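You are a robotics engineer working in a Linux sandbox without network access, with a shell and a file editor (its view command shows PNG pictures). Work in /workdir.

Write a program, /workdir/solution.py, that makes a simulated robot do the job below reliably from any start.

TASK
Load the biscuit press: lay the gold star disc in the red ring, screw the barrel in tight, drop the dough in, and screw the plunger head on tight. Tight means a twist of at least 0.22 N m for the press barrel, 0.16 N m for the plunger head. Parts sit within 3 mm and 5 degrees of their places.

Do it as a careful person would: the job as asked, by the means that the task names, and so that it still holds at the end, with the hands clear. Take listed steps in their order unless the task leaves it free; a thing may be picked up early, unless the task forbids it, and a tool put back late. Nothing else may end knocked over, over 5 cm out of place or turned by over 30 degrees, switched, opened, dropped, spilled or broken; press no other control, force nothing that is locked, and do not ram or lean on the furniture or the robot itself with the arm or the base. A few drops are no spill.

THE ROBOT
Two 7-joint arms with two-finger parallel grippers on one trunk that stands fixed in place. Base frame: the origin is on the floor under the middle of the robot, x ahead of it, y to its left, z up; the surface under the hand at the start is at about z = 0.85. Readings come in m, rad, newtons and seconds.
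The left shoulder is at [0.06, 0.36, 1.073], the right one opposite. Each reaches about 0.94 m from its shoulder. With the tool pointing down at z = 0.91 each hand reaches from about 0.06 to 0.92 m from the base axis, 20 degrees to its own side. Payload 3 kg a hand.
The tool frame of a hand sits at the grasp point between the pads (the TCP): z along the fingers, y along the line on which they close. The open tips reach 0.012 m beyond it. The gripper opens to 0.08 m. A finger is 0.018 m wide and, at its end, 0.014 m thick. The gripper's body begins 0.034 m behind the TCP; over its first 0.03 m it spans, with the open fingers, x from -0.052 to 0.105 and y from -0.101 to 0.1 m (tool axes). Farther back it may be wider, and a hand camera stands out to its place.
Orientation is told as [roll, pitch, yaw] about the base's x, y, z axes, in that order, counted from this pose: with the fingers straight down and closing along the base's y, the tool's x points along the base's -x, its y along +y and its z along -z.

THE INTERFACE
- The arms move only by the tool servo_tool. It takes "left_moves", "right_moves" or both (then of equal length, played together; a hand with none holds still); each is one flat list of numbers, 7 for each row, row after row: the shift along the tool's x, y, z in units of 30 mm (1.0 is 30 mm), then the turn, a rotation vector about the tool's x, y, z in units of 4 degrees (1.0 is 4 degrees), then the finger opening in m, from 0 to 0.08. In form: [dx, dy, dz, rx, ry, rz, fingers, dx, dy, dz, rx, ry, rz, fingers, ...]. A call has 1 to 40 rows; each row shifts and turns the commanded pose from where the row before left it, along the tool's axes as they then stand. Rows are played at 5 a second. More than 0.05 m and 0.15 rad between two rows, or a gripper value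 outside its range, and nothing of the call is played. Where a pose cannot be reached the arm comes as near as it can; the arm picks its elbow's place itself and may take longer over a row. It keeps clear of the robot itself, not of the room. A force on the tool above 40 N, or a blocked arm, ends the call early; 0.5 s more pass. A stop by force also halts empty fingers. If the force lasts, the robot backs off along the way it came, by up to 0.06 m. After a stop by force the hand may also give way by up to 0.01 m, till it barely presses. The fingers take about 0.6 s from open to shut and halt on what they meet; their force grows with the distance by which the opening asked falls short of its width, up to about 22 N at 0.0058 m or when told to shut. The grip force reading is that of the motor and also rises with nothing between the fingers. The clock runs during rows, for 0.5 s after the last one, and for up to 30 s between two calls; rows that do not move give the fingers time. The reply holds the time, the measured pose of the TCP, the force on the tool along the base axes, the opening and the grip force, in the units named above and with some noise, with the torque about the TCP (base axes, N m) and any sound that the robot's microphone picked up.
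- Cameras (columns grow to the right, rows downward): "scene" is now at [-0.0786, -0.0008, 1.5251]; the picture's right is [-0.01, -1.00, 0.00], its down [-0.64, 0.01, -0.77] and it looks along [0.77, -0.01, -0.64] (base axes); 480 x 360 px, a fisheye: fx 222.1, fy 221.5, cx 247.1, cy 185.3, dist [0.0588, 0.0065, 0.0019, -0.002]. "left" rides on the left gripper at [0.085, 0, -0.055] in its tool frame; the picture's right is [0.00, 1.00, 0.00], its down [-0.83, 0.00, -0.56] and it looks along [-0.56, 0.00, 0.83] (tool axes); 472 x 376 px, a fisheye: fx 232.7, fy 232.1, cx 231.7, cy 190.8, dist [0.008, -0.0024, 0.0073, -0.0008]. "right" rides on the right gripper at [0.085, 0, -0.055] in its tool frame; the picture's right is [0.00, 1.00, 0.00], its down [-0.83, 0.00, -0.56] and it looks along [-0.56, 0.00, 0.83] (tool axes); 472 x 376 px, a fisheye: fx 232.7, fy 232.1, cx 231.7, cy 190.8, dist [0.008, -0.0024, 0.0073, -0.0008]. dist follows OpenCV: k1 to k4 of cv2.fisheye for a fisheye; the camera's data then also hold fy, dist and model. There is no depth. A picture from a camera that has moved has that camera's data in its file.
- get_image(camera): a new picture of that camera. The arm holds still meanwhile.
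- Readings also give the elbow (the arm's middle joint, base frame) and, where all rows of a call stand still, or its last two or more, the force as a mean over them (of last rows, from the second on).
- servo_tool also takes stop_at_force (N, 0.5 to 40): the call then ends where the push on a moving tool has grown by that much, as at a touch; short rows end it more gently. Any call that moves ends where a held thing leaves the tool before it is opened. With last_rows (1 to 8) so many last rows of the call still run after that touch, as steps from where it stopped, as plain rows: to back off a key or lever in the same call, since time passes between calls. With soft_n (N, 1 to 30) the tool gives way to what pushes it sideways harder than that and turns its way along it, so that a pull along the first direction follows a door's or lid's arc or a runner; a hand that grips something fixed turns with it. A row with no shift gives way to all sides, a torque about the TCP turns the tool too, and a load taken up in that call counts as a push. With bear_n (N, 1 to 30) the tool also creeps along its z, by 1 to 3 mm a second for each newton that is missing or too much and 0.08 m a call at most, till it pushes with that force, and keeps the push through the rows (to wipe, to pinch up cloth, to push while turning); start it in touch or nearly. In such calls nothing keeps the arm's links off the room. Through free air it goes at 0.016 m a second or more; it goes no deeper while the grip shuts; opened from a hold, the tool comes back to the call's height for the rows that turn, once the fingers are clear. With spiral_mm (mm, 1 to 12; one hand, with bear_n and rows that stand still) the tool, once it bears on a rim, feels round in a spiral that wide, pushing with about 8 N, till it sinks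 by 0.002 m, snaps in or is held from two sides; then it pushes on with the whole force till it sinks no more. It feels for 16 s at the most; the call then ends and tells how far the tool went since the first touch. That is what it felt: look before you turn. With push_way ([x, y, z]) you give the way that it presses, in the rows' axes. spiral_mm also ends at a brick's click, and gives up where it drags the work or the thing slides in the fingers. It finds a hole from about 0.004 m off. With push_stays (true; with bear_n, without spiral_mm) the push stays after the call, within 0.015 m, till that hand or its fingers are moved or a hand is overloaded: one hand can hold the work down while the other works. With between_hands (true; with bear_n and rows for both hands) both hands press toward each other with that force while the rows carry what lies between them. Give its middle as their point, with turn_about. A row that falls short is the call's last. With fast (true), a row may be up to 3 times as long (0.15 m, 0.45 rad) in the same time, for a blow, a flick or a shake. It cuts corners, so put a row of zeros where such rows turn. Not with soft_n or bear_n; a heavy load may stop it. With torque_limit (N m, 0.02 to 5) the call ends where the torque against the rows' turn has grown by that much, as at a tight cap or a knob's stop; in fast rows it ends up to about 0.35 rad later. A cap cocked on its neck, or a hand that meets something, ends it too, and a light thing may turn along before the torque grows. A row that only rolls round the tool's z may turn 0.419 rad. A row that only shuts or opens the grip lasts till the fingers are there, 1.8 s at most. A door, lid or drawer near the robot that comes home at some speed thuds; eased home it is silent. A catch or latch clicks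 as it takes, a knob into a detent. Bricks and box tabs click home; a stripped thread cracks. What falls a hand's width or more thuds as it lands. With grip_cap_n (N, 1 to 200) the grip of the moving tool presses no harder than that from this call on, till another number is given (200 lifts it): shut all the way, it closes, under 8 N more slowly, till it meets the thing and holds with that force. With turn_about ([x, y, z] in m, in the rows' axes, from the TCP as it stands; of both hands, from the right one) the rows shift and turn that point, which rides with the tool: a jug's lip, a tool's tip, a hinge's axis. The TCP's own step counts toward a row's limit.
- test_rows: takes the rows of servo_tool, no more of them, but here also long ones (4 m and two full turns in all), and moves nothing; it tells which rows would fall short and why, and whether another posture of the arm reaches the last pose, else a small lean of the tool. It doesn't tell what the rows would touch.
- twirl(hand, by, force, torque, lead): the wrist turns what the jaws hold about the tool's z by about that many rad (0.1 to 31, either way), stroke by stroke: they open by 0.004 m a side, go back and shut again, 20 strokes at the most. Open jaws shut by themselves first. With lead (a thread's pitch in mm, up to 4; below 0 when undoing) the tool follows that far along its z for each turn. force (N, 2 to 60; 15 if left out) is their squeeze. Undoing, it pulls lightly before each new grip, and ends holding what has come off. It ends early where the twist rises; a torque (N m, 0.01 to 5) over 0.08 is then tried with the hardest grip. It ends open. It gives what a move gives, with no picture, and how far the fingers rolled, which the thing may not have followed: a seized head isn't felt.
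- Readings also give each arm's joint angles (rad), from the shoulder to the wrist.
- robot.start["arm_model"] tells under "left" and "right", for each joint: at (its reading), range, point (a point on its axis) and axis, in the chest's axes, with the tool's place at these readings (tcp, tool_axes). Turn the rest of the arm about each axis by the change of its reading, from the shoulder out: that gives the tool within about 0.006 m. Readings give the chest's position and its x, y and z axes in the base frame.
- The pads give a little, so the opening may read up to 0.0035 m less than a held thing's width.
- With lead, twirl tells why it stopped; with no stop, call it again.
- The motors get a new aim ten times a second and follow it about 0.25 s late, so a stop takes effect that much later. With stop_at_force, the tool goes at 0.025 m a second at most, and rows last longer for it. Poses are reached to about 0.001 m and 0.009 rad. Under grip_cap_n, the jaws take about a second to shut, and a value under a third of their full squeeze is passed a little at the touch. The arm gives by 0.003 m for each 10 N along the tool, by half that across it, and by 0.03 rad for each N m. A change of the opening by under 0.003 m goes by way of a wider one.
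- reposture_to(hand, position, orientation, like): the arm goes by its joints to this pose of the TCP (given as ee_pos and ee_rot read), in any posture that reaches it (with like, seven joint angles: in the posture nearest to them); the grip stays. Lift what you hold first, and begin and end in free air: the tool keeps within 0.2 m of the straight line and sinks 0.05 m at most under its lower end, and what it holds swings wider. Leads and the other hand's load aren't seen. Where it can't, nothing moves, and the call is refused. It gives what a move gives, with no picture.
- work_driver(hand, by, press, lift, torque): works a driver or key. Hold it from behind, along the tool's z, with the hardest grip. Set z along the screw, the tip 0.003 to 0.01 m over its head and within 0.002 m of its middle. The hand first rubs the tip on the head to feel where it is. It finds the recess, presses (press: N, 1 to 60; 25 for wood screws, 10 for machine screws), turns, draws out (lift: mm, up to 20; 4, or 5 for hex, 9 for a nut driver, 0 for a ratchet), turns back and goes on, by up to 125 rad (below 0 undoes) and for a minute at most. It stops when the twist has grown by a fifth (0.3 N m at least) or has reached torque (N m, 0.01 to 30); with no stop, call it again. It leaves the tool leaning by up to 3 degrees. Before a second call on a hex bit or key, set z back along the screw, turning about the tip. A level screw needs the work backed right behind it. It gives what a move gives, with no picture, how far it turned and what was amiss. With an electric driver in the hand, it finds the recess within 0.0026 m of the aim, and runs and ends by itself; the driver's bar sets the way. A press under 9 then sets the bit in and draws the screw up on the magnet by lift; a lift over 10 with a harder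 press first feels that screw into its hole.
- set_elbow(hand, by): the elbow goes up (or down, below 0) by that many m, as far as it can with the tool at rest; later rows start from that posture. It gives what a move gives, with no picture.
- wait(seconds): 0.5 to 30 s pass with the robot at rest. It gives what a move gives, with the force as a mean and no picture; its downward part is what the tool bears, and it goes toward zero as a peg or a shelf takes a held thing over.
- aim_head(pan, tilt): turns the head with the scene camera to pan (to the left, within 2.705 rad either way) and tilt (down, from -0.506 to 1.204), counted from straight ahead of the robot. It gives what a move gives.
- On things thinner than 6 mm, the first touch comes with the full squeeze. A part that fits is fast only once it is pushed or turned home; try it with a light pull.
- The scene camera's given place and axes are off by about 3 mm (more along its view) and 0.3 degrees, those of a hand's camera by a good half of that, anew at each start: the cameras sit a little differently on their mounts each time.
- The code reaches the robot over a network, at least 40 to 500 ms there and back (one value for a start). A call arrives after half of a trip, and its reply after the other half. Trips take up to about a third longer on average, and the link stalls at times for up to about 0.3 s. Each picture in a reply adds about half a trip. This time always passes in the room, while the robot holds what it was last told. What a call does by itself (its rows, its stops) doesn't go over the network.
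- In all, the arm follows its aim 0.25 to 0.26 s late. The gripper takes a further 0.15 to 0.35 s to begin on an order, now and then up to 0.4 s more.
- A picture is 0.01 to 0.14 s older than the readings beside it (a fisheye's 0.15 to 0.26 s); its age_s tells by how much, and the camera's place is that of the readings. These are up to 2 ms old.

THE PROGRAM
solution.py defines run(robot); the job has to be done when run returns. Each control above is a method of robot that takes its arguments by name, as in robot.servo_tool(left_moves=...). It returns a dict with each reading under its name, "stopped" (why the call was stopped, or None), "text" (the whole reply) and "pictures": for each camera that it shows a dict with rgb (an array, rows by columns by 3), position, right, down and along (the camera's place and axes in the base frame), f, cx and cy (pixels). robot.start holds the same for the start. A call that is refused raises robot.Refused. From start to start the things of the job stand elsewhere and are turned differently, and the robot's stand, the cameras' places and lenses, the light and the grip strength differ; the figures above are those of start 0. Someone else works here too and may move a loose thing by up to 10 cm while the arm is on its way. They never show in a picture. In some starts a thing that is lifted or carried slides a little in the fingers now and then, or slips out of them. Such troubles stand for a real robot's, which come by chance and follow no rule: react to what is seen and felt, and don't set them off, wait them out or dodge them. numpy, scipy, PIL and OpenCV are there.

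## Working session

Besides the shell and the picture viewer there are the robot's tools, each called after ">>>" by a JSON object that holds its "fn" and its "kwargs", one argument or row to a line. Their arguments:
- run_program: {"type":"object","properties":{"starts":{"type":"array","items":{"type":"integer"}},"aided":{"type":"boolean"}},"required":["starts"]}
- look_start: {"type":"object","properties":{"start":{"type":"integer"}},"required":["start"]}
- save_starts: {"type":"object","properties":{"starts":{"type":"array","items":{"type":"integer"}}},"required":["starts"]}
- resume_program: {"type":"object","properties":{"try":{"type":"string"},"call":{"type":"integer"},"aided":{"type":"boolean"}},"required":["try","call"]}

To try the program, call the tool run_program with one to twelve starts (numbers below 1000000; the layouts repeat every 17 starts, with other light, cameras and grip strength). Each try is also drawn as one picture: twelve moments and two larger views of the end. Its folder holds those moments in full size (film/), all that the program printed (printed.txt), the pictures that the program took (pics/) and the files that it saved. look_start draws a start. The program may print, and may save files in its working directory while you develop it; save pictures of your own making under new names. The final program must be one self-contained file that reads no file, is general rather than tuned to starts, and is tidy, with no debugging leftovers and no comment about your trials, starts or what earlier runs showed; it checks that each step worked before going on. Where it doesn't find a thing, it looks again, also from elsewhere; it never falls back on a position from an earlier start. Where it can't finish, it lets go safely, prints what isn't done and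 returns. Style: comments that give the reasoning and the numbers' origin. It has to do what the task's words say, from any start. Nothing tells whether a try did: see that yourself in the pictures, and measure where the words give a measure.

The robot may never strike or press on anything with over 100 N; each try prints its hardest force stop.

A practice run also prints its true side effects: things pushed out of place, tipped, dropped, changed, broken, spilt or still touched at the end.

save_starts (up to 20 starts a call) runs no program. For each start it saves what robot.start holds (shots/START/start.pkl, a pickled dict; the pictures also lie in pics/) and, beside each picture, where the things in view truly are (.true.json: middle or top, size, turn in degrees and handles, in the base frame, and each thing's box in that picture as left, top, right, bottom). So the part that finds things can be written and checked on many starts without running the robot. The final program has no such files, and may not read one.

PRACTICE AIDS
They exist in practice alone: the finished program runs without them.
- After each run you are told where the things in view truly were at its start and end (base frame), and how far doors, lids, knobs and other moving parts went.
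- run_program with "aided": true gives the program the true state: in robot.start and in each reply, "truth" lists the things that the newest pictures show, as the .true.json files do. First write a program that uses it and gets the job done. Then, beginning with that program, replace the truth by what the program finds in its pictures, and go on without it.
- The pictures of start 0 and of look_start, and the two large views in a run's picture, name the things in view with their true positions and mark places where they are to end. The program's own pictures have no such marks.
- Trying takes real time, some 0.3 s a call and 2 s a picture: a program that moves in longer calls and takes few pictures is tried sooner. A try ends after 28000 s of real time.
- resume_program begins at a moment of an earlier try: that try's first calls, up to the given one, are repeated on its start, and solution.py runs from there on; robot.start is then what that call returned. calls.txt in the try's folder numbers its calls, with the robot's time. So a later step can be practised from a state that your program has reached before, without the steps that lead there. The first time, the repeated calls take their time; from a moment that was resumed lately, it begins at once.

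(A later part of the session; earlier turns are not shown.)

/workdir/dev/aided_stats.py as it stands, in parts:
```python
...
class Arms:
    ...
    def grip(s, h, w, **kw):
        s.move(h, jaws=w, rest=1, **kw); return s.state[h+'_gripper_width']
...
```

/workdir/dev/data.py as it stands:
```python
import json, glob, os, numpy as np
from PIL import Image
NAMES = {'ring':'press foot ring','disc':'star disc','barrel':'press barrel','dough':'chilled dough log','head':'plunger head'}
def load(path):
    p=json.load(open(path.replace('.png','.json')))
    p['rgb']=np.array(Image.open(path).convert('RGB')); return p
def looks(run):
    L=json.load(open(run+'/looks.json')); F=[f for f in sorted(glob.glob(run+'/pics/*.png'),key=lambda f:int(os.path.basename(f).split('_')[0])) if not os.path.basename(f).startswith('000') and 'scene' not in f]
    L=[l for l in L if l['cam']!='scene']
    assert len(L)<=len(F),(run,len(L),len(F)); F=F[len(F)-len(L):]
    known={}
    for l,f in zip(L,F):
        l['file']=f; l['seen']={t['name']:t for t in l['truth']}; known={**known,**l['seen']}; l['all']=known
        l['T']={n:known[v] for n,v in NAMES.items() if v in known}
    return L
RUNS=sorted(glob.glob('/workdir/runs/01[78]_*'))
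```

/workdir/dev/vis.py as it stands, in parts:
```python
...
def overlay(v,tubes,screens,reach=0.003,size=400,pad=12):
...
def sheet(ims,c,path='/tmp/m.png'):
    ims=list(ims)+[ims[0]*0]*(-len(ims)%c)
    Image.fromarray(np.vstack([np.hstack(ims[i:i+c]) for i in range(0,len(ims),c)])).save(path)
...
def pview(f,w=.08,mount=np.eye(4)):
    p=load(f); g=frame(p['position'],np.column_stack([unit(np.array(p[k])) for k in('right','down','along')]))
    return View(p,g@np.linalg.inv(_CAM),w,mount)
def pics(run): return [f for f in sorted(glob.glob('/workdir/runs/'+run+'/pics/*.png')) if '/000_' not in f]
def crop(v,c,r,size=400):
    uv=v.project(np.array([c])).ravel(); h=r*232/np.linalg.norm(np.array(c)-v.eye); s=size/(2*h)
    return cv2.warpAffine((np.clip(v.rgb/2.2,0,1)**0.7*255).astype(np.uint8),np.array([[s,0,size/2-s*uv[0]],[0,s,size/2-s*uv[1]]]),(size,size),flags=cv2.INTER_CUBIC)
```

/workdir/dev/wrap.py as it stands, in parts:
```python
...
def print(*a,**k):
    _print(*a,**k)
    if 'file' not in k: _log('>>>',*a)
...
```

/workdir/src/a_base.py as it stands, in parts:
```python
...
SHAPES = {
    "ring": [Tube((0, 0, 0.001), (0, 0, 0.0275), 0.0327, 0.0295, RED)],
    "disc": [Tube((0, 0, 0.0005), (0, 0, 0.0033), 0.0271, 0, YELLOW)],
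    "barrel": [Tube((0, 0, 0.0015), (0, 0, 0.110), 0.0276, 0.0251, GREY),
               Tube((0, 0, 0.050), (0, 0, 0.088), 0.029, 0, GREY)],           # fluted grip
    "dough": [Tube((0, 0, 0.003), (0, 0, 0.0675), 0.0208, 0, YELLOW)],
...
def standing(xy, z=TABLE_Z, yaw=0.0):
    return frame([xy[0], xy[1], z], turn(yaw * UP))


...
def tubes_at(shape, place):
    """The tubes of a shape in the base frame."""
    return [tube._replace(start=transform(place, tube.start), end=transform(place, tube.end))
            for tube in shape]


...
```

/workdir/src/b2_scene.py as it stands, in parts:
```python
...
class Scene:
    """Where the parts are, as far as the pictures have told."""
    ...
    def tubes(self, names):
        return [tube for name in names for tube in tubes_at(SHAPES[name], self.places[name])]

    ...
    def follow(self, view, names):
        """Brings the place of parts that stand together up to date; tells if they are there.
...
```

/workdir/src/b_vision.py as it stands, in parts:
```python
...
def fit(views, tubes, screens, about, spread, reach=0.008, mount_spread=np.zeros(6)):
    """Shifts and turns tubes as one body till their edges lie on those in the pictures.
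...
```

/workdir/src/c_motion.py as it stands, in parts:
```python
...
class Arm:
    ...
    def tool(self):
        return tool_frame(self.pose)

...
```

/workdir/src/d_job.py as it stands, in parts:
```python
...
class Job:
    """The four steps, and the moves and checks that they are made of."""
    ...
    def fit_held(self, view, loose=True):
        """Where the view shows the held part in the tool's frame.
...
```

>>> {"fn": "run_program", "kwargs": {
  "starts": [112,113,114,115,116,117,118,119,120,121,122,123]
}}

```text
start 112: the program ran to its end; ended at 497 s after 245 calls; force stops 0; side effects: none; picture: runs/037_start112/film.png
truly, at the start (base frame, m): press foot ring middle [0.675, 0.015, 0.863], turned -119.0 degrees; star disc middle [0.602, 0.219, 0.873], turned -90.0 degrees; chilled dough log middle [0.499, 0.109, 0.885], turned 39.0 degrees; press barrel middle [0.69, -0.108, 0.905], turned 137.0 degrees; plunger head middle [0.552, -0.214, 0.902], turned 153.0 degrees; pastry brush middle [0.82, -0.35, 0.855], turned -78.0 degrees; flower disc middle [0.602, 0.291, 0.873], turned -90.0 degrees; disc stand middle [0.602, 0.219, 0.861], turned -90.0 degrees; ribbon disc middle [0.602, 0.147, 0.873], turned -90.0 degrees; dough dish middle [0.518, -0.035, 0.857], turned -90.0 degrees; tapered steel bowl middle [0.86, -0.03, 0.88], turned -90.0 degrees; drying cloth middle [0.852, 0.239, 0.851]
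truly, at the end (base frame, m): press foot ring middle [0.678, 0.007, 0.863], turned 176.0 degrees; press barrel middle [0.678, 0.007, 0.92], turned 75.0 degrees; plunger head middle [0.678, 0.007, 1.016], turned -166.0 degrees; flower disc middle [0.602, 0.291, 0.873], turned -90.0 degrees; disc stand middle [0.602, 0.219, 0.861], turned -90.0 degrees; ribbon disc middle [0.602, 0.147, 0.873], turned -90.0 degrees
Done: lay the star disc in the ring.
Done: screw the barrel in tight.
Done: drop the dough in.
Done: screw the plunger head on tight.

start 113: the program ran to its end; ended at 660 s after 316 calls; force stops 1, the hardest at 40 N; side effects: none; picture: runs/037_start113/film.png
truly, at the start (base frame, m): press foot ring middle [0.591, -0.245, 0.863], turned -9.0 degrees; star disc middle [0.618, 0.178, 0.873], turned -77.0 degrees; chilled dough log middle [0.73, 0.101, 0.885], turned -152.0 degrees; press barrel middle [0.598, 0.006, 0.905], turned 179.0 degrees; plunger head middle [0.753, -0.252, 0.902], turned 126.0 degrees; ribbon disc middle [0.634, 0.108, 0.873], turned -77.0 degrees; disc stand middle [0.618, 0.178, 0.861], turned -77.0 degrees; flower disc middle [0.602, 0.248, 0.873], turned -77.0 degrees; dough dish middle [0.568, -0.085, 0.857], turned -90.0 degrees; drying cloth middle [0.902, 0.189, 0.851]
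truly, at the end (base frame, m): press foot ring middle [0.571, -0.172, 0.863], turned -151.0 degrees; star disc middle [0.571, -0.173, 0.863], turned 101.0 degrees; chilled dough log middle [0.575, -0.17, 0.9], turned 109.0 degrees; press barrel middle [0.571, -0.172, 0.92], turned -4.0 degrees; plunger head middle [0.571, -0.172, 1.016], turned 122.0 degrees; flower disc middle [0.602, 0.248, 0.873], turned -77.0 degrees; disc stand middle [0.618, 0.178, 0.861], turned -77.0 degrees
Done: lay the star disc in the ring.
Done: screw the barrel in tight.
Done: drop the dough in.
Done: screw the plunger head on tight.

start 114: the program ran to its end; ended at 550 s after 262 calls; force stops 0; side effects: none; picture: runs/037_start114/film.png
truly, at the start (base frame, m): press foot ring middle [0.531, 0.197, 0.863], turned 76.0 degrees; star disc middle [0.622, 0.224, 0.873], turned -91.0 degrees; chilled dough log middle [0.737, 0.085, 0.885], turned 56.0 degrees; press barrel middle [0.734, -0.01, 0.905], turned -64.0 degrees; plunger head middle [0.726, -0.132, 0.902], turned -36.0 degrees; flower disc middle [0.623, 0.296, 0.873], turned -91.0 degrees; disc stand middle [0.622, 0.224, 0.861], turned -91.0 degrees; ribbon disc middle [0.62, 0.152, 0.873], turned -91.0 degrees; pastry brush middle [0.87, -0.3, 0.855], turned -78.0 degrees; dough dish middle [0.568, 0.015, 0.857], turned -90.0 degrees; tapered steel bowl middle [0.91, 0.02, 0.88], turned -90.0 degrees
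truly, at the end (base frame, m): press foot ring middle [0.539, 0.194, 0.863], turned 18.0 degrees; press barrel middle [0.539, 0.194, 0.92], turned -105.0 degrees; plunger head middle [0.539, 0.194, 1.016], turned 37.0 degrees; flower disc middle [0.623, 0.296, 0.873], turned -91.0 degrees; disc stand middle [0.622, 0.224, 0.861], turned -91.0 degrees; ribbon disc middle [0.62, 0.152, 0.873], turned -91.0 degrees
Done: lay the star disc in the ring.
Done: screw the barrel in tight.
Done: drop the dough in.
Done: screw the plunger head on tight.

start 115: the program ran to its end; ended at 642 s after 296 calls; force stops 0; side effects: none; picture: runs/037_start115/film.png
truly, at the start (base frame, m): press foot ring middle [0.746, -0.081, 0.863], turned -123.0 degrees; star disc middle [0.553, 0.155, 0.873], turned -80.0 degrees; chilled dough log middle [0.66, -0.015, 0.885], turned 169.0 degrees; press barrel middle [0.725, 0.256, 0.905], turned -135.0 degrees; plunger head middle [0.693, 0.093, 0.902], turned -24.0 degrees; flower disc middle [0.54, 0.226, 0.873], turned -80.0 degrees; dough dish middle [0.568, -0.035, 0.857], turned -90.0 degrees; disc stand middle [0.553, 0.155, 0.861], turned -80.0 degrees; pastry brush middle [0.87, -0.35, 0.855], turned -78.0 degrees; ribbon disc middle [0.565, 0.084, 0.873], turned -80.0 degrees; tapered steel bowl middle [0.91, -0.03, 0.88], turned -90.0 degrees
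truly, at the end (base frame, m): press foot ring middle [0.554, -0.131, 0.863], turned 175.0 degrees; press barrel middle [0.554, -0.131, 0.92], turned 88.0 degrees; plunger head middle [0.554, -0.131, 1.016], turned -73.0 degrees; flower disc middle [0.54, 0.226, 0.873], turned -80.0 degrees; disc stand middle [0.553, 0.155, 0.861], turned -80.0 degrees; ribbon disc middle [0.565, 0.084, 0.873], turned -80.0 degrees
Done: lay the star disc in the ring.
Looking again, because the barrel isn't where it was.
Done: screw the barrel in tight.
Done: drop the dough in.
Done: screw the plunger head on tight.

start 116: the program ran to its end; ended at 755 s after 320 calls; force stops 0; side effects: none; picture: runs/037_start116/film.png
truly, at the start (base frame, m): press foot ring middle [0.743, -0.046, 0.863], turned -56.0 degrees; star disc middle [0.716, 0.211, 0.873], turned -106.0 degrees; chilled dough log middle [0.58, 0.074, 0.885], turned -96.0 degrees; press barrel middle [0.651, 0.029, 0.905], turned -93.0 degrees; plunger head middle [0.609, -0.218, 0.902], turned 6.0 degrees; dough dish middle [0.618, -0.085, 0.857], turned -90.0 degrees; ribbon disc middle [0.696, 0.142, 0.873], turned -106.0 degrees; disc stand middle [0.716, 0.211, 0.861], turned -106.0 degrees; flower disc middle [0.737, 0.28, 0.873], turned -106.0 degrees
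truly, at the end (base frame, m): press foot ring middle [0.609, 0.157, 0.863], turned -166.0 degrees; press barrel middle [0.609, 0.157, 0.92], turned 165.0 degrees; plunger head middle [0.609, 0.157, 1.016], turned -9.0 degrees; flower disc middle [0.737, 0.28, 0.873], turned -106.0 degrees
Looking again, because the ring isn't where it was.
Done: lay the star disc in the ring.
Done: screw the barrel in tight.
Done: drop the dough in.
Done: screw the plunger head on tight.

start 117: the program ran to its end; ended at 519 s after 261 calls; force stops 0; side effects: none; picture: runs/037_start117/film.png
truly, at the start (base frame, m): press foot ring middle [0.613, 0.022, 0.863], turned -5.0 degrees; star disc middle [0.547, 0.256, 0.873], turned -120.0 degrees; chilled dough log middle [0.559, -0.14, 0.885], turned 19.0 degrees; press barrel middle [0.709, 0.048, 0.905], turned -89.0 degrees; plunger head middle [0.695, -0.125, 0.902], turned 21.0 degrees; ribbon disc middle [0.51, 0.194, 0.873], turned -120.0 degrees; disc stand middle [0.547, 0.256, 0.861], turned -120.0 degrees; flower disc middle [0.583, 0.318, 0.873], turned -120.0 degrees; dough dish middle [0.518, -0.035, 0.857], turned -90.0 degrees; pastry brush middle [0.82, -0.35, 0.855], turned -78.0 degrees
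truly, at the end (base frame, m): press foot ring middle [0.637, 0.011, 0.863], turned -87.0 degrees; press barrel middle [0.637, 0.011, 0.92], turned 175.0 degrees; plunger head middle [0.637, 0.011, 1.016], turned -22.0 degrees; flower disc middle [0.583, 0.318, 0.873], turned -120.0 degrees; disc stand middle [0.547, 0.256, 0.861], turned -120.0 degrees; ribbon disc middle [0.51, 0.194, 0.873], turned -120.0 degrees
Done: lay the star disc in the ring.
Done: screw the barrel in tight.
Done: drop the dough in.
Done: screw the plunger head on tight.

start 118: the program ran to its end; ended at 696 s after 309 calls; force stops 0; side effects: none; picture: runs/037_start118/film.png
truly, at the start (base frame, m): press foot ring middle [0.758, 0.043, 0.863], turned 5.0 degrees; star disc middle [0.662, 0.267, 0.873], turned -87.0 degrees; chilled dough log middle [0.569, 0.205, 0.885], turned -27.0 degrees; press barrel middle [0.618, 0.1, 0.905], turned -52.0 degrees; plunger head middle [0.779, -0.127, 0.902], turned -61.0 degrees; flower disc middle [0.658, 0.339, 0.873], turned -87.0 degrees; ribbon disc middle [0.666, 0.195, 0.873], turned -87.0 degrees; disc stand middle [0.662, 0.267, 0.861], turned -87.0 degrees; dough dish middle [0.618, -0.035, 0.857], turned -90.0 degrees
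truly, at the end (base frame, m): press foot ring middle [0.617, -0.132, 0.863], turned -74.0 degrees; star disc middle [0.617, -0.131, 0.863], turned 88.0 degrees; chilled dough log middle [0.617, -0.129, 0.9], turned -81.0 degrees; press barrel middle [0.617, -0.132, 0.92], turned -163.0 degrees; plunger head middle [0.617, -0.132, 1.016], turned -4.0 degrees; flower disc middle [0.658, 0.339, 0.873], turned -87.0 degrees; disc stand middle [0.662, 0.267, 0.861], turned -87.0 degrees; ribbon disc middle [0.666, 0.195, 0.873], turned -87.0 degrees
Done: lay the star disc in the ring.
Looking again, because the jaws didn't close on the barrel as they should.
Done: lay the star disc in the ring.
Done: screw the barrel in tight.
Done: drop the dough in.
Done: screw the plunger head on tight.

start 119: the program ran to its end; ended at 832 s after 283 calls; force stops 0; side effects: none; picture: runs/037_start119/film.png
truly, at the start (base frame, m): press foot ring middle [0.621, 0.069, 0.863], turned -72.0 degrees; star disc middle [0.644, 0.274, 0.873], turned -89.0 degrees; chilled dough log middle [0.717, -0.154, 0.885], turned -179.0 degrees; press barrel middle [0.559, -0.193, 0.905], turned -160.0 degrees; plunger head middle [0.746, -0.034, 0.902], turned 75.0 degrees; ribbon disc middle [0.645, 0.202, 0.873], turned -89.0 degrees; disc stand middle [0.644, 0.274, 0.861], turned -89.0 degrees; flower disc middle [0.643, 0.346, 0.873], turned -89.0 degrees; dough dish middle [0.568, -0.035, 0.857], turned -90.0 degrees; pastry brush middle [0.87, -0.35, 0.855], turned -78.0 degrees
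truly, at the end (base frame, m): press foot ring middle [0.621, 0.069, 0.863], turned -72.0 degrees; star disc middle [0.622, 0.069, 0.863], turned -99.0 degrees; chilled dough log middle [0.717, -0.154, 0.885], turned -179.0 degrees; press barrel middle [0.583, -0.365, 0.878], turned -90.0 degrees; plunger head middle [0.746, -0.034, 0.902], turned 75.0 degrees; flower disc middle [0.643, 0.346, 0.873], turned -89.0 degrees; disc stand middle [0.644, 0.274, 0.861], turned -89.0 degrees; ribbon disc middle [0.645, 0.202, 0.873], turned -89.0 degrees
Done: lay the star disc in the ring.
Looking again, because the right hand didn't get there (stopped in row 8 (right hand): the held thing left the tool; the commanded pose is now the measured one).
Done: lay the star disc in the ring.
Looking again, because the barrel isn't where it was.
Done: lay the star disc in the ring.
Looking again, because the barrel isn't where it was.
Done: lay the star disc in the ring.
Looking again, because the barrel isn't where it was.
Done: lay the star disc in the ring.
Looking again, because the barrel isn't where it was.
Done: lay the star disc in the ring.
Looking again, because the barrel isn't where it was.
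Done: lay the star disc in the ring.
Looking again, because the barrel isn't where it was.
Done: lay the star disc in the ring.
Looking again, because the barrel isn't where it was.
Done: lay the star disc in the ring.
Looking again, because the barrel isn't where it was.
Done: lay the star disc in the ring.
Looking again, because the barrel isn't where it was.
Done: lay the star disc in the ring.
Looking again, because the barrel isn't where it was.
Done: lay the star disc in the ring.
Looking again, because the barrel isn't where it was.
Not done: screw the barrel in tight.
Not done: drop the dough in.
Not done: screw the plunger head on tight.

start 120: the program ran to its end; ended at 533 s after 278 calls; force stops 0; side effects: none; picture: runs/037_start120/film.png
truly, at the start (base frame, m): press foot ring middle [0.751, 0.005, 0.863], turned 150.0 degrees; star disc middle [0.732, 0.207, 0.873], turned -89.0 degrees; chilled dough log middle [0.563, -0.04, 0.885], turned 102.0 degrees; press barrel middle [0.621, 0.038, 0.905], turned -18.0 degrees; plunger head middle [0.727, -0.207, 0.902], turned -158.0 degrees; flower disc middle [0.731, 0.279, 0.873], turned -89.0 degrees; ribbon disc middle [0.734, 0.135, 0.873], turned -89.0 degrees; disc stand middle [0.732, 0.207, 0.861], turned -89.0 degrees; dough dish middle [0.618, -0.085, 0.857], turned -90.0 degrees
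truly, at the end (base frame, m): press foot ring middle [0.604, 0.136, 0.863], turned -22.0 degrees; press barrel middle [0.604, 0.136, 0.92], turned -68.0 degrees; plunger head middle [0.604, 0.136, 1.016], turned -146.0 degrees; flower disc middle [0.731, 0.279, 0.873], turned -89.0 degrees
Done: lay the star disc in the ring.
Done: screw the barrel in tight.
Done: drop the dough in.
Done: screw the plunger head on tight.

start 121: the program ran to its end; ended at 1158 s after 353 calls; force stops 0; side effects: none; picture: runs/037_start121/film.png
truly, at the start (base frame, m): press foot ring middle [0.644, -0.033, 0.863], turned -2.0 degrees; star disc middle [0.61, 0.159, 0.873], turned -76.0 degrees; chilled dough log middle [0.684, -0.371, 0.885], turned -58.0 degrees; press barrel middle [0.715, -0.122, 0.905], turned 127.0 degrees; plunger head middle [0.813, -0.298, 0.902], turned -112.0 degrees; flower disc middle [0.592, 0.229, 0.873], turned -76.0 degrees; ribbon disc middle [0.627, 0.089, 0.873], turned -76.0 degrees; disc stand middle [0.61, 0.159, 0.861], turned -76.0 degrees; dough dish middle [0.618, -0.135, 0.857], turned -90.0 degrees
truly, at the end (base frame, m): press foot ring middle [0.645, -0.033, 0.863], turned -2.0 degrees; star disc middle [0.643, -0.033, 0.863], turned -90.0 degrees; chilled dough log middle [0.684, -0.371, 0.885], turned -58.0 degrees; press barrel middle [0.589, -0.044, 0.896], turned 90.0 degrees; plunger head middle [0.813, -0.298, 0.902], turned -112.0 degrees; flower disc middle [0.592, 0.229, 0.873], turned -76.0 degrees; disc stand middle [0.61, 0.159, 0.861], turned -76.0 degrees; dough dish middle [0.618, -0.135, 0.857], turned -90.0 degrees
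Done: lay the star disc in the ring.
Looking again, because the barrel isn't where it was.
Looking again, because the ring and the disc and the barrel can't be found.
Looking again, because the ring and the disc and the barrel can't be found.
Looking again, because the ring and the disc and the barrel can't be found.
Looking again, because the ring and the disc and the barrel can't be found.
Looking again, because the ring and the disc and the barrel can't be found.
Looking again, because the ring and the disc and the barrel can't be found.
Looking again, because the ring and the disc and the barrel can't be found.
Looking again, because the ring and the disc and the barrel can't be found.
Looking again, because the ring and the disc and the barrel can't be found.
Looking again, because the ring and the disc and the barrel can't be found.
Looking again, because the ring and the disc and the barrel can't be found.
Not done: lay the star disc in the ring.
Not done: screw the barrel in tight.
Not done: drop the dough in.
Not done: screw the plunger head on tight.

start 122: the program ran to its end; ended at 548 s after 264 calls; force stops 0; side effects: none; picture: runs/037_start122/film.png
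truly, at the start (base frame, m): press foot ring middle [0.649, 0.037, 0.863], turned -63.0 degrees; star disc middle [0.712, 0.215, 0.873], turned -78.0 degrees; chilled dough log middle [0.744, -0.138, 0.885], turned 85.0 degrees; press barrel middle [0.717, -0.059, 0.905], turned -6.0 degrees; plunger head middle [0.591, 0.138, 0.902], turned 177.0 degrees; flower disc middle [0.697, 0.286, 0.873], turned -78.0 degrees; disc stand middle [0.712, 0.215, 0.861], turned -78.0 degrees; ribbon disc middle [0.728, 0.145, 0.873], turned -78.0 degrees; dough dish middle [0.618, -0.085, 0.857], turned -90.0 degrees
truly, at the end (base frame, m): press foot ring middle [0.662, 0.025, 0.863], turned -136.0 degrees; press barrel middle [0.662, 0.025, 0.92], turned -107.0 degrees; plunger head middle [0.662, 0.025, 1.016], turned 128.0 degrees; flower disc middle [0.697, 0.286, 0.873], turned -78.0 degrees; disc stand middle [0.712, 0.215, 0.861], turned -78.0 degrees
Done: lay the star disc in the ring.
Done: screw the barrel in tight.
Done: drop the dough in.
Done: screw the plunger head on tight.

start 123: the program ran to its end; ended at 532 s after 265 calls; force stops 0; side effects: none; picture: runs/037_start123/film.png
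truly, at the start (base frame, m): press foot ring middle [0.659, -0.227, 0.863], turned 6.0 degrees; star disc middle [0.598, 0.186, 0.873], turned -75.0 degrees; chilled dough log middle [0.545, -0.049, 0.885], turned -133.0 degrees; press barrel middle [0.636, 0.02, 0.905], turned 68.0 degrees; plunger head middle [0.73, -0.02, 0.902], turned -168.0 degrees; dough dish middle [0.554, -0.116, 0.857], turned -85.0 degrees; flower disc middle [0.58, 0.256, 0.873], turned -75.0 degrees; ribbon disc middle [0.617, 0.117, 0.873], turned -75.0 degrees; disc stand middle [0.598, 0.186, 0.861], turned -75.0 degrees; drying cloth middle [0.902, 0.188, 0.851]; pastry brush middle [0.87, -0.4, 0.855], turned -78.0 degrees; tapered steel bowl middle [0.91, -0.08, 0.88], turned -90.0 degrees
truly, at the end (base frame, m): press foot ring middle [0.667, -0.073, 0.863], turned -49.0 degrees; star disc middle [0.666, -0.072, 0.863], turned -52.0 degrees; chilled dough log middle [0.664, -0.073, 0.9], turned -161.0 degrees; press barrel middle [0.667, -0.073, 0.92], turned 16.0 degrees; plunger head middle [0.667, -0.073, 1.016], turned -174.0 degrees; flower disc middle [0.58, 0.256, 0.873], turned -75.0 degrees; disc stand middle [0.598, 0.186, 0.861], turned -75.0 degrees; dough dish middle [0.554, -0.116, 0.857], turned -85.0 degrees; ribbon disc middle [0.617, 0.117, 0.873], turned -75.0 degrees
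Done: lay the star disc in the ring.
Done: screw the barrel in tight.
Done: drop the dough in.
Done: screw the plunger head on tight.
```

View /workdir/runs/037_start121/film.png

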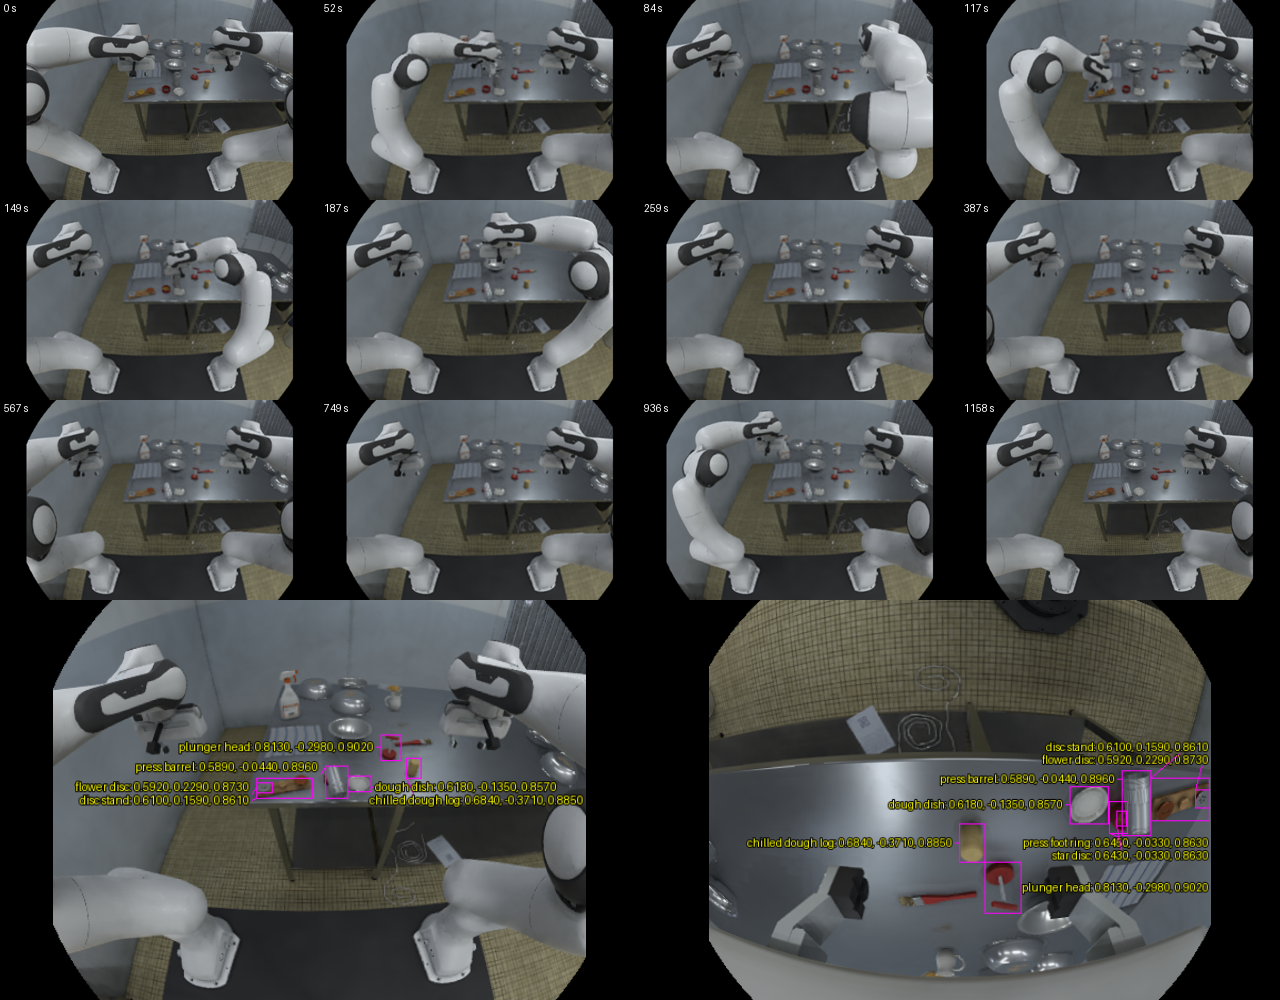

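View /workdir/runs/037_start119/film.png

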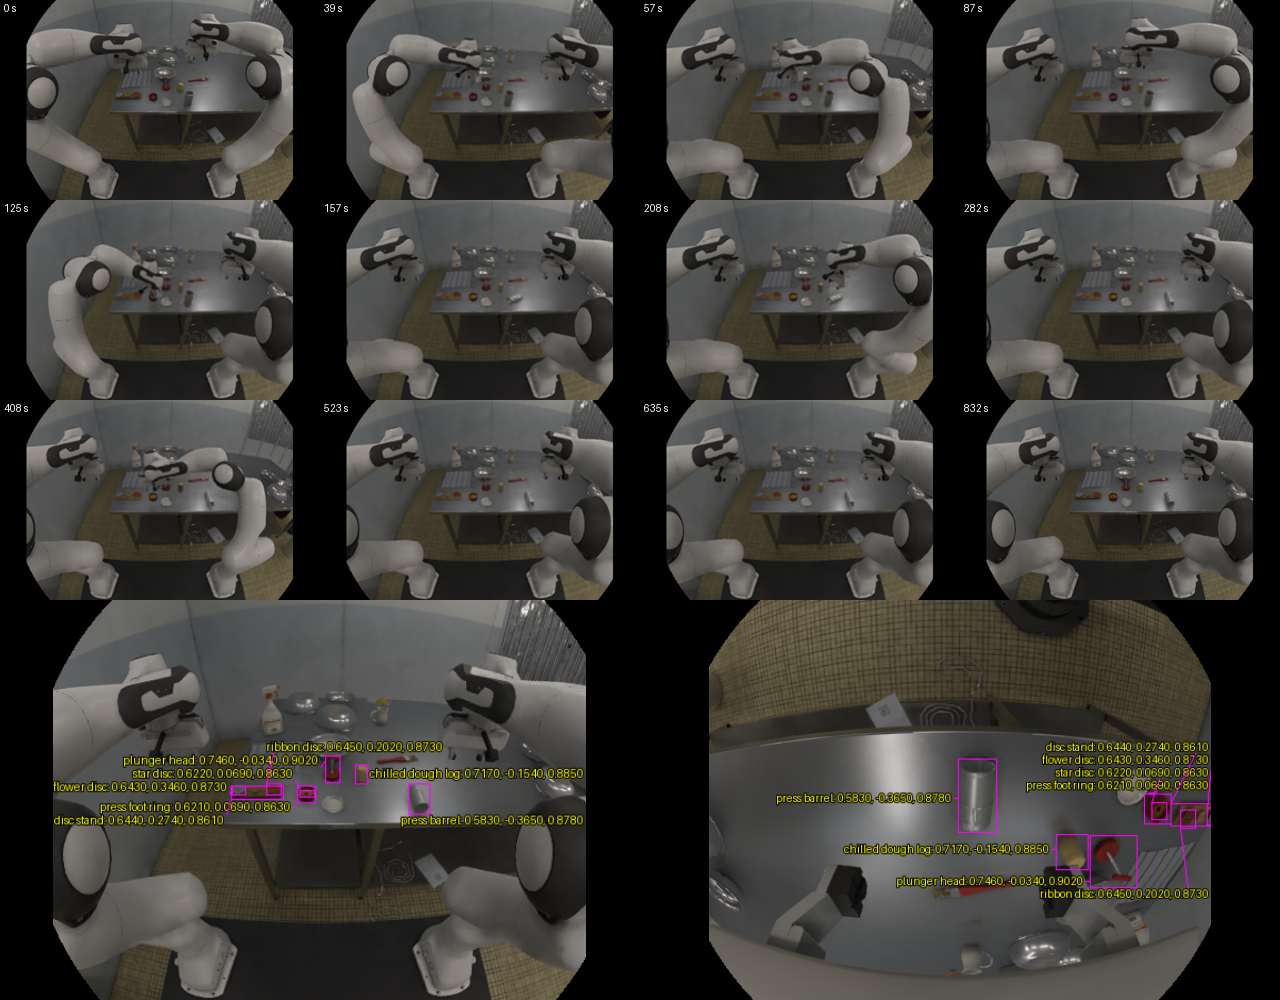

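```bash
cd /workdir; sed -n 1,110p runs/037_start121/calls.txt | cut -c1-170
```

```text
1 1.6 s servo_tool
2 3.1 s servo_tool
3 3.2 s get_image
4 5.2 s servo_tool
5 5.3 s get_image
6 7.3 s servo_tool
7 10.1 s servo_tool
8 10.2 s get_image
9 12.2 s servo_tool
10 12.2 s get_image
11 44.3 s servo_tool
12 47.8 s servo_tool
13 48.0 s get_image
14 52.5 s servo_tool
15 52.5 s get_image
16 57.0 s servo_tool
17 57.0 s get_image
18 63.3 s servo_tool
19 65.8 s reposture_to
20 68.9 s servo_tool
21 69.0 s get_image
22 73.4 s servo_tool
23 73.5 s get_image
24 77.9 s servo_tool
25 78.0 s get_image
26 84.1 s servo_tool
27 86.5 s reposture_to
28 89.2 s servo_tool
29 89.3 s get_image
30 91.3 s servo_tool
31 91.4 s get_image
32 93.4 s servo_tool
33 94.2 s reposture_to
34 96.9 s servo_tool
35 97.0 s get_image
36 99.0 s servo_tool
37 99.1 s get_image
38 111.1 s servo_tool
39 114.0 s servo_tool
40 114.0 s get_image
41 115.1 s servo_tool
42 116.9 s servo_tool
43 117.0 s get_image
44 119.4 s servo_tool
45 121.0 s servo_tool
46 121.1 s get_image
47 124.4 s servo_tool
48 124.5 s get_image
49 126.1 s servo_tool
50 126.2 s get_image
51 127.2 s servo_tool
52 128.6 s servo_tool
53 129.6 s servo_tool
54 130.9 s servo_tool
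55 130.9 s get_image
56 132.9 s servo_tool
57 136.4 s servo_tool
58 137.2 s reposture_to
59 140.4 s servo_tool
60 140.4 s get_image
61 141.8 s servo_tool
62 143.0 s servo_tool
63 143.1 s get_image
64 146.9 s servo_tool
65 148.6 s servo_tool
66 148.7 s get_image
67 151.4 s servo_tool
68 151.5 s get_image
69 153.1 s servo_tool
70 153.2 s get_image
71 154.3 s servo_tool
72 155.2 s servo_tool
73 156.3 s servo_tool
74 157.4 s servo_tool
75 158.6 s servo_tool
76 159.9 s servo_tool
77 160.9 s servo_tool
78 167.1 s servo_tool
79 167.1 s get_image
80 174.2 s servo_tool
81 176.1 s reposture_to
82 178.9 s servo_tool
83 179.0 s get_image
84 181.0 s servo_tool
85 181.0 s get_image
86 183.0 s servo_tool
87 183.8 s reposture_to
88 186.6 s servo_tool
89 186.7 s get_image
90 188.7 s servo_tool
91 188.7 s get_image
92 211.4 s servo_tool
93 213.8 s servo_tool
94 213.8 s get_image
95 216.1 s servo_tool
96 216.1 s get_image
97 218.6 s servo_tool
98 218.6 s get_image
99 220.4 s servo_tool
100 222.8 s servo_tool
101 222.8 s get_image
102 225.1 s servo_tool
103 225.1 s get_image
104 227.5 s servo_tool
105 227.6 s get_image
106 259.4 s servo_tool
107 262.2 s servo_tool
108 262.3 s get_image
109 264.3 s servo_tool
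110 264.3 s get_image
```

```bash
cd /workdir; ls runs/037_start121/pics | grep png | sed -n 1,40p | tr '\n' ' '; cd dev; python - <<'E'
from vis import *
P=pics('037_start121')
ims=[]
for f in P[18:25]:
    im=np.array(Image.open(f).convert('RGB')); cv2.putText(im,f.split('/')[-1],(100,20),0,.6,(255,255,0),1); ims.append(im)
    v=pview(f); print(f.split('/')[-1],np.round(v.tool[:3,3],4),np.round(v.tool[:3,2],3))
sheet(ims,3)
E
```

```text
000_left.png 000_right.png 000_scene.png 003_left.png 006_left.png 009_right.png 012_right.png 016_left.png 019_left.png 021_left.png 027_right.png 029_right.png 032_right.png 038_left.png 040_left.png 045_right.png 047_right.png 051_left.png 054_left.png 058_left.png 061_left.png 063_left.png 068_left.png 075_right.png 078_right.png 082_right.png 084_right.png 086_right.png 097_right.png 102_left.png 104_left.png 109_right.png 111_right.png 115_left.png 117_left.png 119_left.png 123_right.png 125_right.png 127_right.png 131_left.png 063_left.png [ 0.64 -0.03  0.9 ] [-0.01  0.   -1.  ]
068_left.png [ 0.64 -0.03  0.94] [-0.  0. -1.]
075_right.png [ 0.71 -0.12  1.03] [ 0. -0. -1.]
078_right.png [ 0.71 -0.12  0.99] [ 0. -0. -1.]
082_right.png [ 0.72 -0.12  0.94] [ 0. -0. -1.]
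084_right.png [ 0.64 -0.03  1.01] [ 0.  0. -1.]
086_right.png [ 0.65 -0.03  0.97] [ 0.01  0.   -1.  ]
```

View /tmp/m.png

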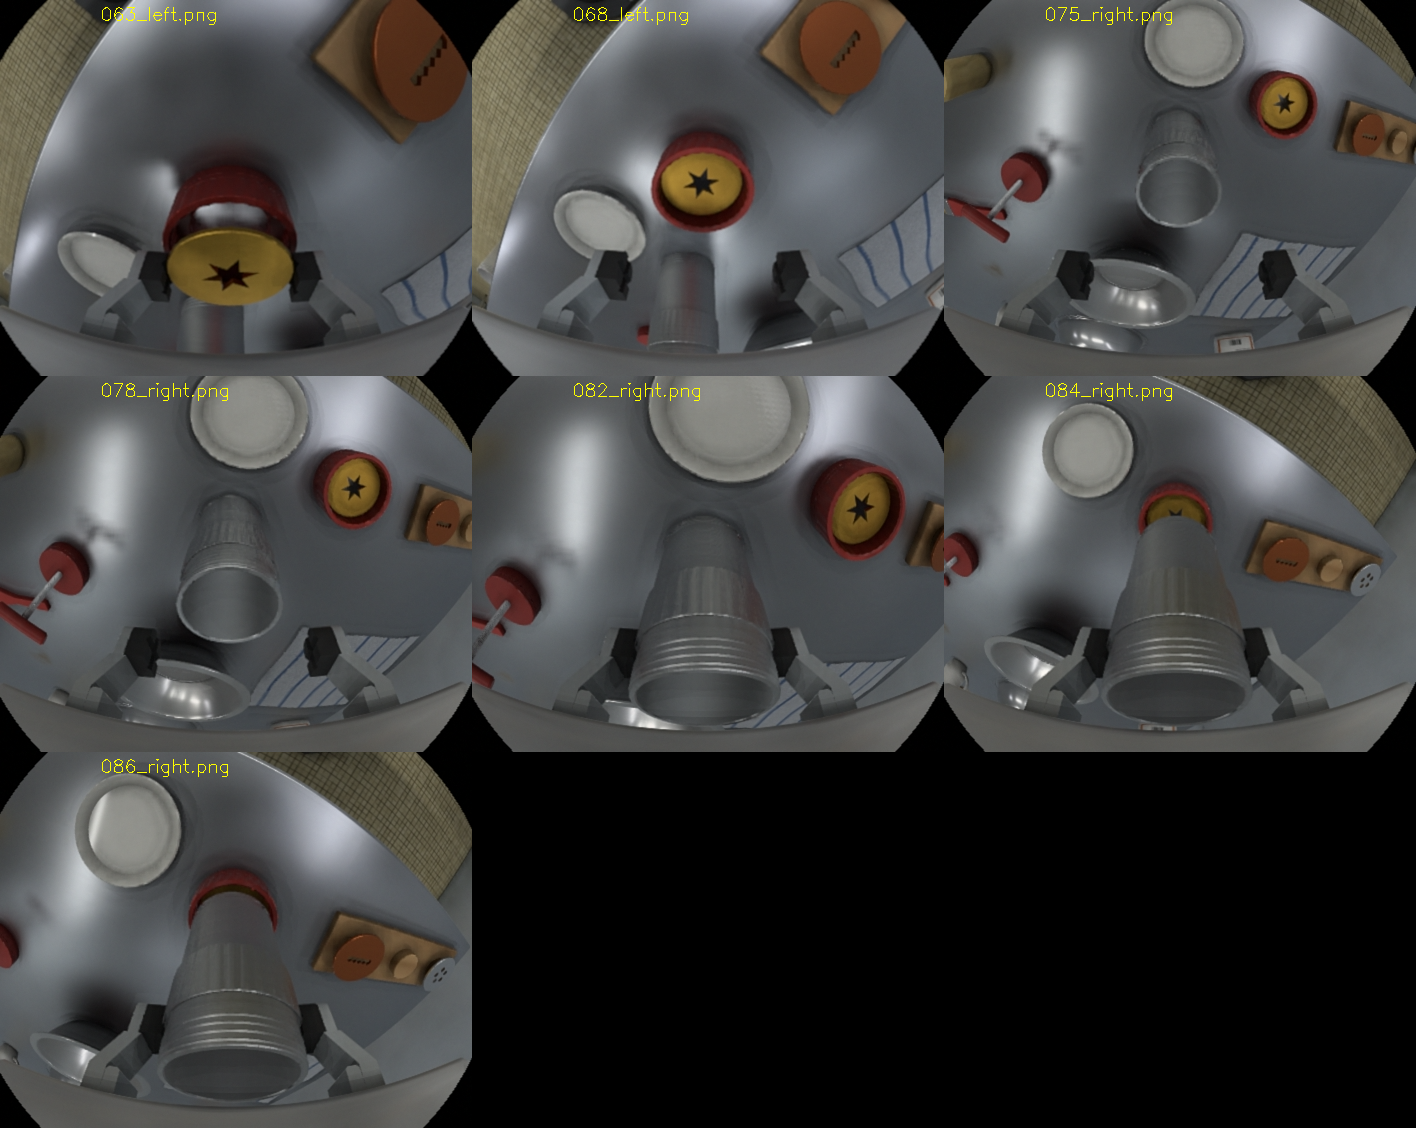

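```bash
cd /workdir/dev; cat > /tmp/a.py <<'E'
import sys; sys.path.insert(0,'/workdir/dev')
from vis import *
np.set_printoptions(precision=4)
R='/workdir/runs/037_start121/pics/'
V=[pview(R+'%03d_right.png'%n) for n in (27,29,32)]
ring=standing((.644,-.033))
f=fit(V,tubes_at(SHAPES['ring'],ring),[],ring,spread=[.01,.01,0,0,0,0],mount_spread=[0.002, 0.002, 0.003, 0.003, 0.003, 0.003])
print(f.support,(f.shift@ring)[:3,3],f.mount[:3,3]); M=f.mount
sc=Scene(); sc.places={'ring':f.shift@ring,'barrel':standing((.715,-.122))}
for n,w in((75,.08),(78,.069)):
    v=pview(R+'%03d_right.png'%n,w,M); print(sc.follow(v,['barrel']),sc.places['barrel'][:3,3])
class A: pass
j=Job.__new__(Job); j.scene=sc; h=j.held=A(); h.name='barrel'
v=pview(R+'082_right.png',.055,M); h.grip=h.seen=np.linalg.inv(v.tool)@sc.places['barrel']
h.grip,h.seen=j.fit_held(v,False),j.fit_held(v); print(h.grip[:3,3],h.grip[:3,2],h.seen[:3,3],h.seen[:3,2])
ims=[overlay(v,tubes_at(SHAPES['barrel'],v.tool@h.seen),[],size=600)]
for n in (84,86):
    v=pview(R+'%03d_right.png'%n,.055,M); seen=j.fit_held(v); h.grip,h.seen=seen@np.linalg.inv(h.seen)@h.grip,seen
    sc.places['barrel']=v.tool@h.grip; ok=sc.follow(v,['ring'])
    print(n,h.grip[:3,3],h.grip[:3,2],'foot',sc.places['barrel'][:3,3],'ring',ok,sc.places['ring'][:3,3],'tool',v.tool[:3,3],v.tool[:3,0])
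    ims.append(overlay(v,tubes_at(SHAPES['barrel'],v.tool@h.seen)+sc.tubes(['ring']),[],size=600))
v=pview(R+'097_right.png',.08,M); ims.append(crop(v,(.62,-.04,.89),.1,600))
sheet(ims,2)
E
python /tmp/a.py
```

```text
0.8920468733919248 [ 0.6447 -0.0341  0.85  ] [0.0005 0.0004 0.0013]
True [ 0.7154 -0.1223  0.85  ]
True [ 0.7151 -0.1221  0.85  ]
[0.0007 0.0007 0.0901] [-0.0006 -0.001  -1.    ] [-0.0006 -0.0001  0.0883] [ 0.0296  0.0129 -0.9995]
84 [0.002  0.0004 0.0915] [-0.0282 -0.0048 -0.9996] foot [ 0.643  -0.0341  0.92  ] ring True [ 0.6442 -0.0341  0.85  ] tool [ 0.6445 -0.0337  1.0116] [-0.8964 -0.4432 -0.0043]
86 [0.0022 0.0009 0.0916] [-0.0319 -0.0099 -0.9994] foot [ 0.6444 -0.0341  0.8807] ring True [ 0.6445 -0.034   0.85  ] tool [ 0.6458 -0.034   0.9724] [-0.8963 -0.4433 -0.01  ]
```

View /tmp/m.png

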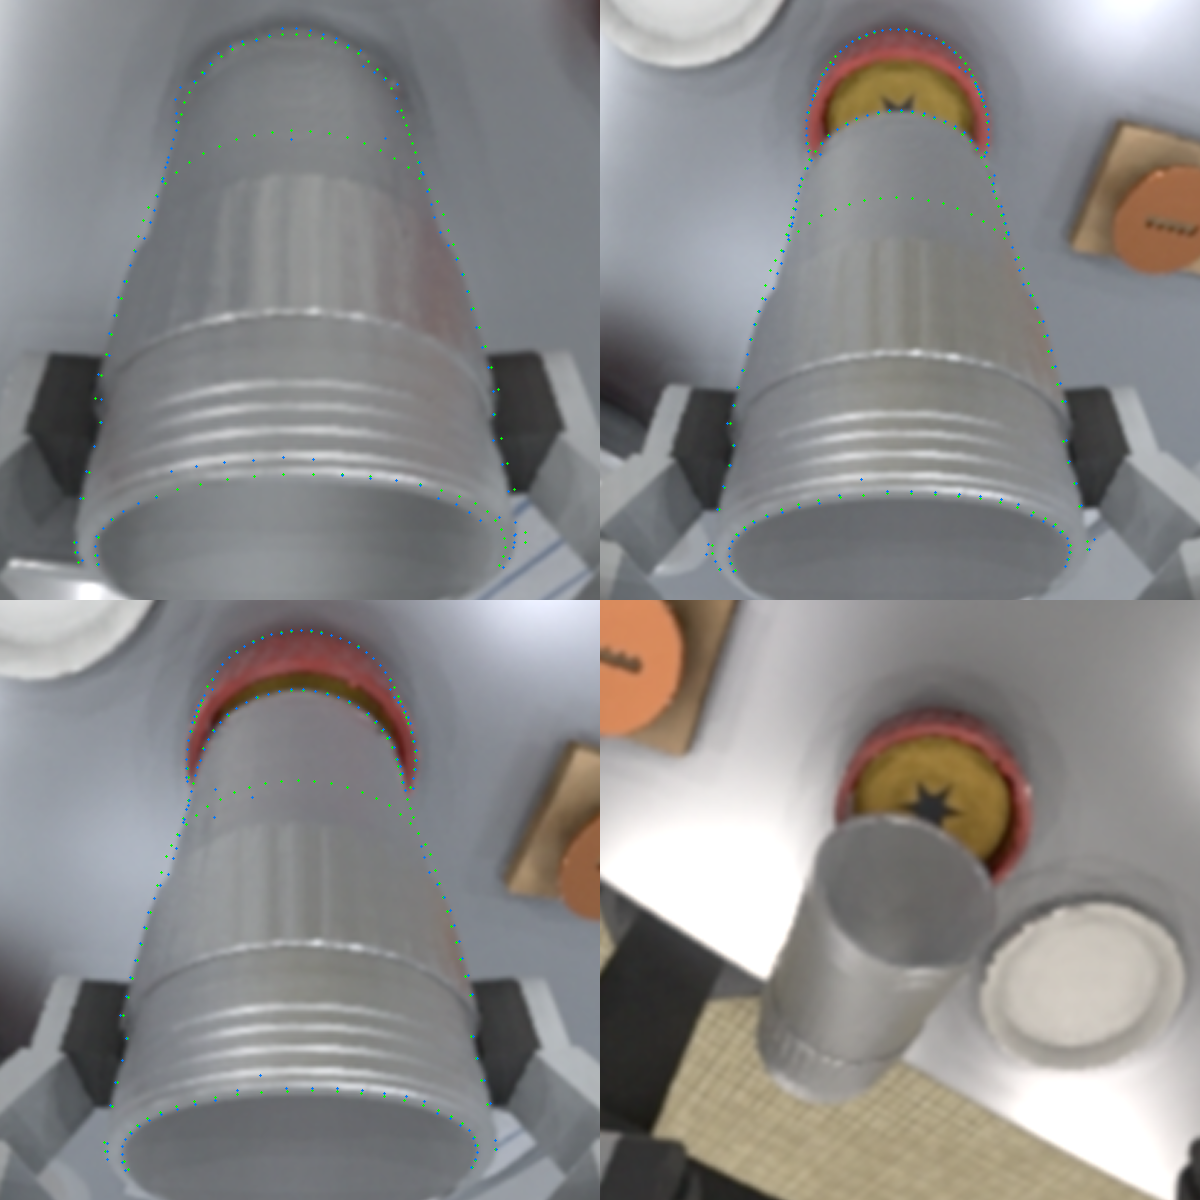

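```bash
cd /workdir/dev; cat data.py; python - <<'E'
import json,glob,collections
for r in sorted(glob.glob('/workdir/runs/*/looks.json')):
    L=json.load(open(r)); c=collections.Counter(l['tag'] for l in L)
    print(r.split('/')[-2],c.get('pick',0),c.get('look_at_held',0),end=' | ')
L=json.load(open('/workdir/runs/036_start101/looks.json')); print(); print(L[20]['truth'][0])
E
```

```text
import json, glob, os, numpy as np
from PIL import Image
NAMES = {'ring':'press foot ring','disc':'star disc','barrel':'press barrel','dough':'chilled dough log','head':'plunger head'}
def load(path):
    p=json.load(open(path.replace('.png','.json')))
    p['rgb']=np.array(Image.open(path).convert('RGB')); return p
def looks(run):
    L=json.load(open(run+'/looks.json')); F=[f for f in sorted(glob.glob(run+'/pics/*.png'),key=lambda f:int(os.path.basename(f).split('_')[0])) if not os.path.basename(f).startswith('000') and 'scene' not in f]
    L=[l for l in L if l['cam']!='scene']
    assert len(L)<=len(F),(run,len(L),len(F)); F=F[len(F)-len(L):]
    known={}
    for l,f in zip(L,F):
        l['file']=f; l['seen']={t['name']:t for t in l['truth']}; known={**known,**l['seen']}; l['all']=known
        l['T']={n:known[v] for n,v in NAMES.items() if v in known}
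    return L
RUNS=sorted(glob.glob('/workdir/runs/01[78]_*'))Traceback (most recent call last):
  File "<stdin>", line 3, in <module>
    self.update(iterable, **kwds)
    ~~~~~~~~~~~^^^^^^^^^^^^^^^^^^
    _count_elements(self, iterable)
    ~~~~~~~~~~~~~~~^^^^^^^^^^^^^^^^
  File "<stdin>", line 3, in <genexpr>
KeyError: 'tag'
```

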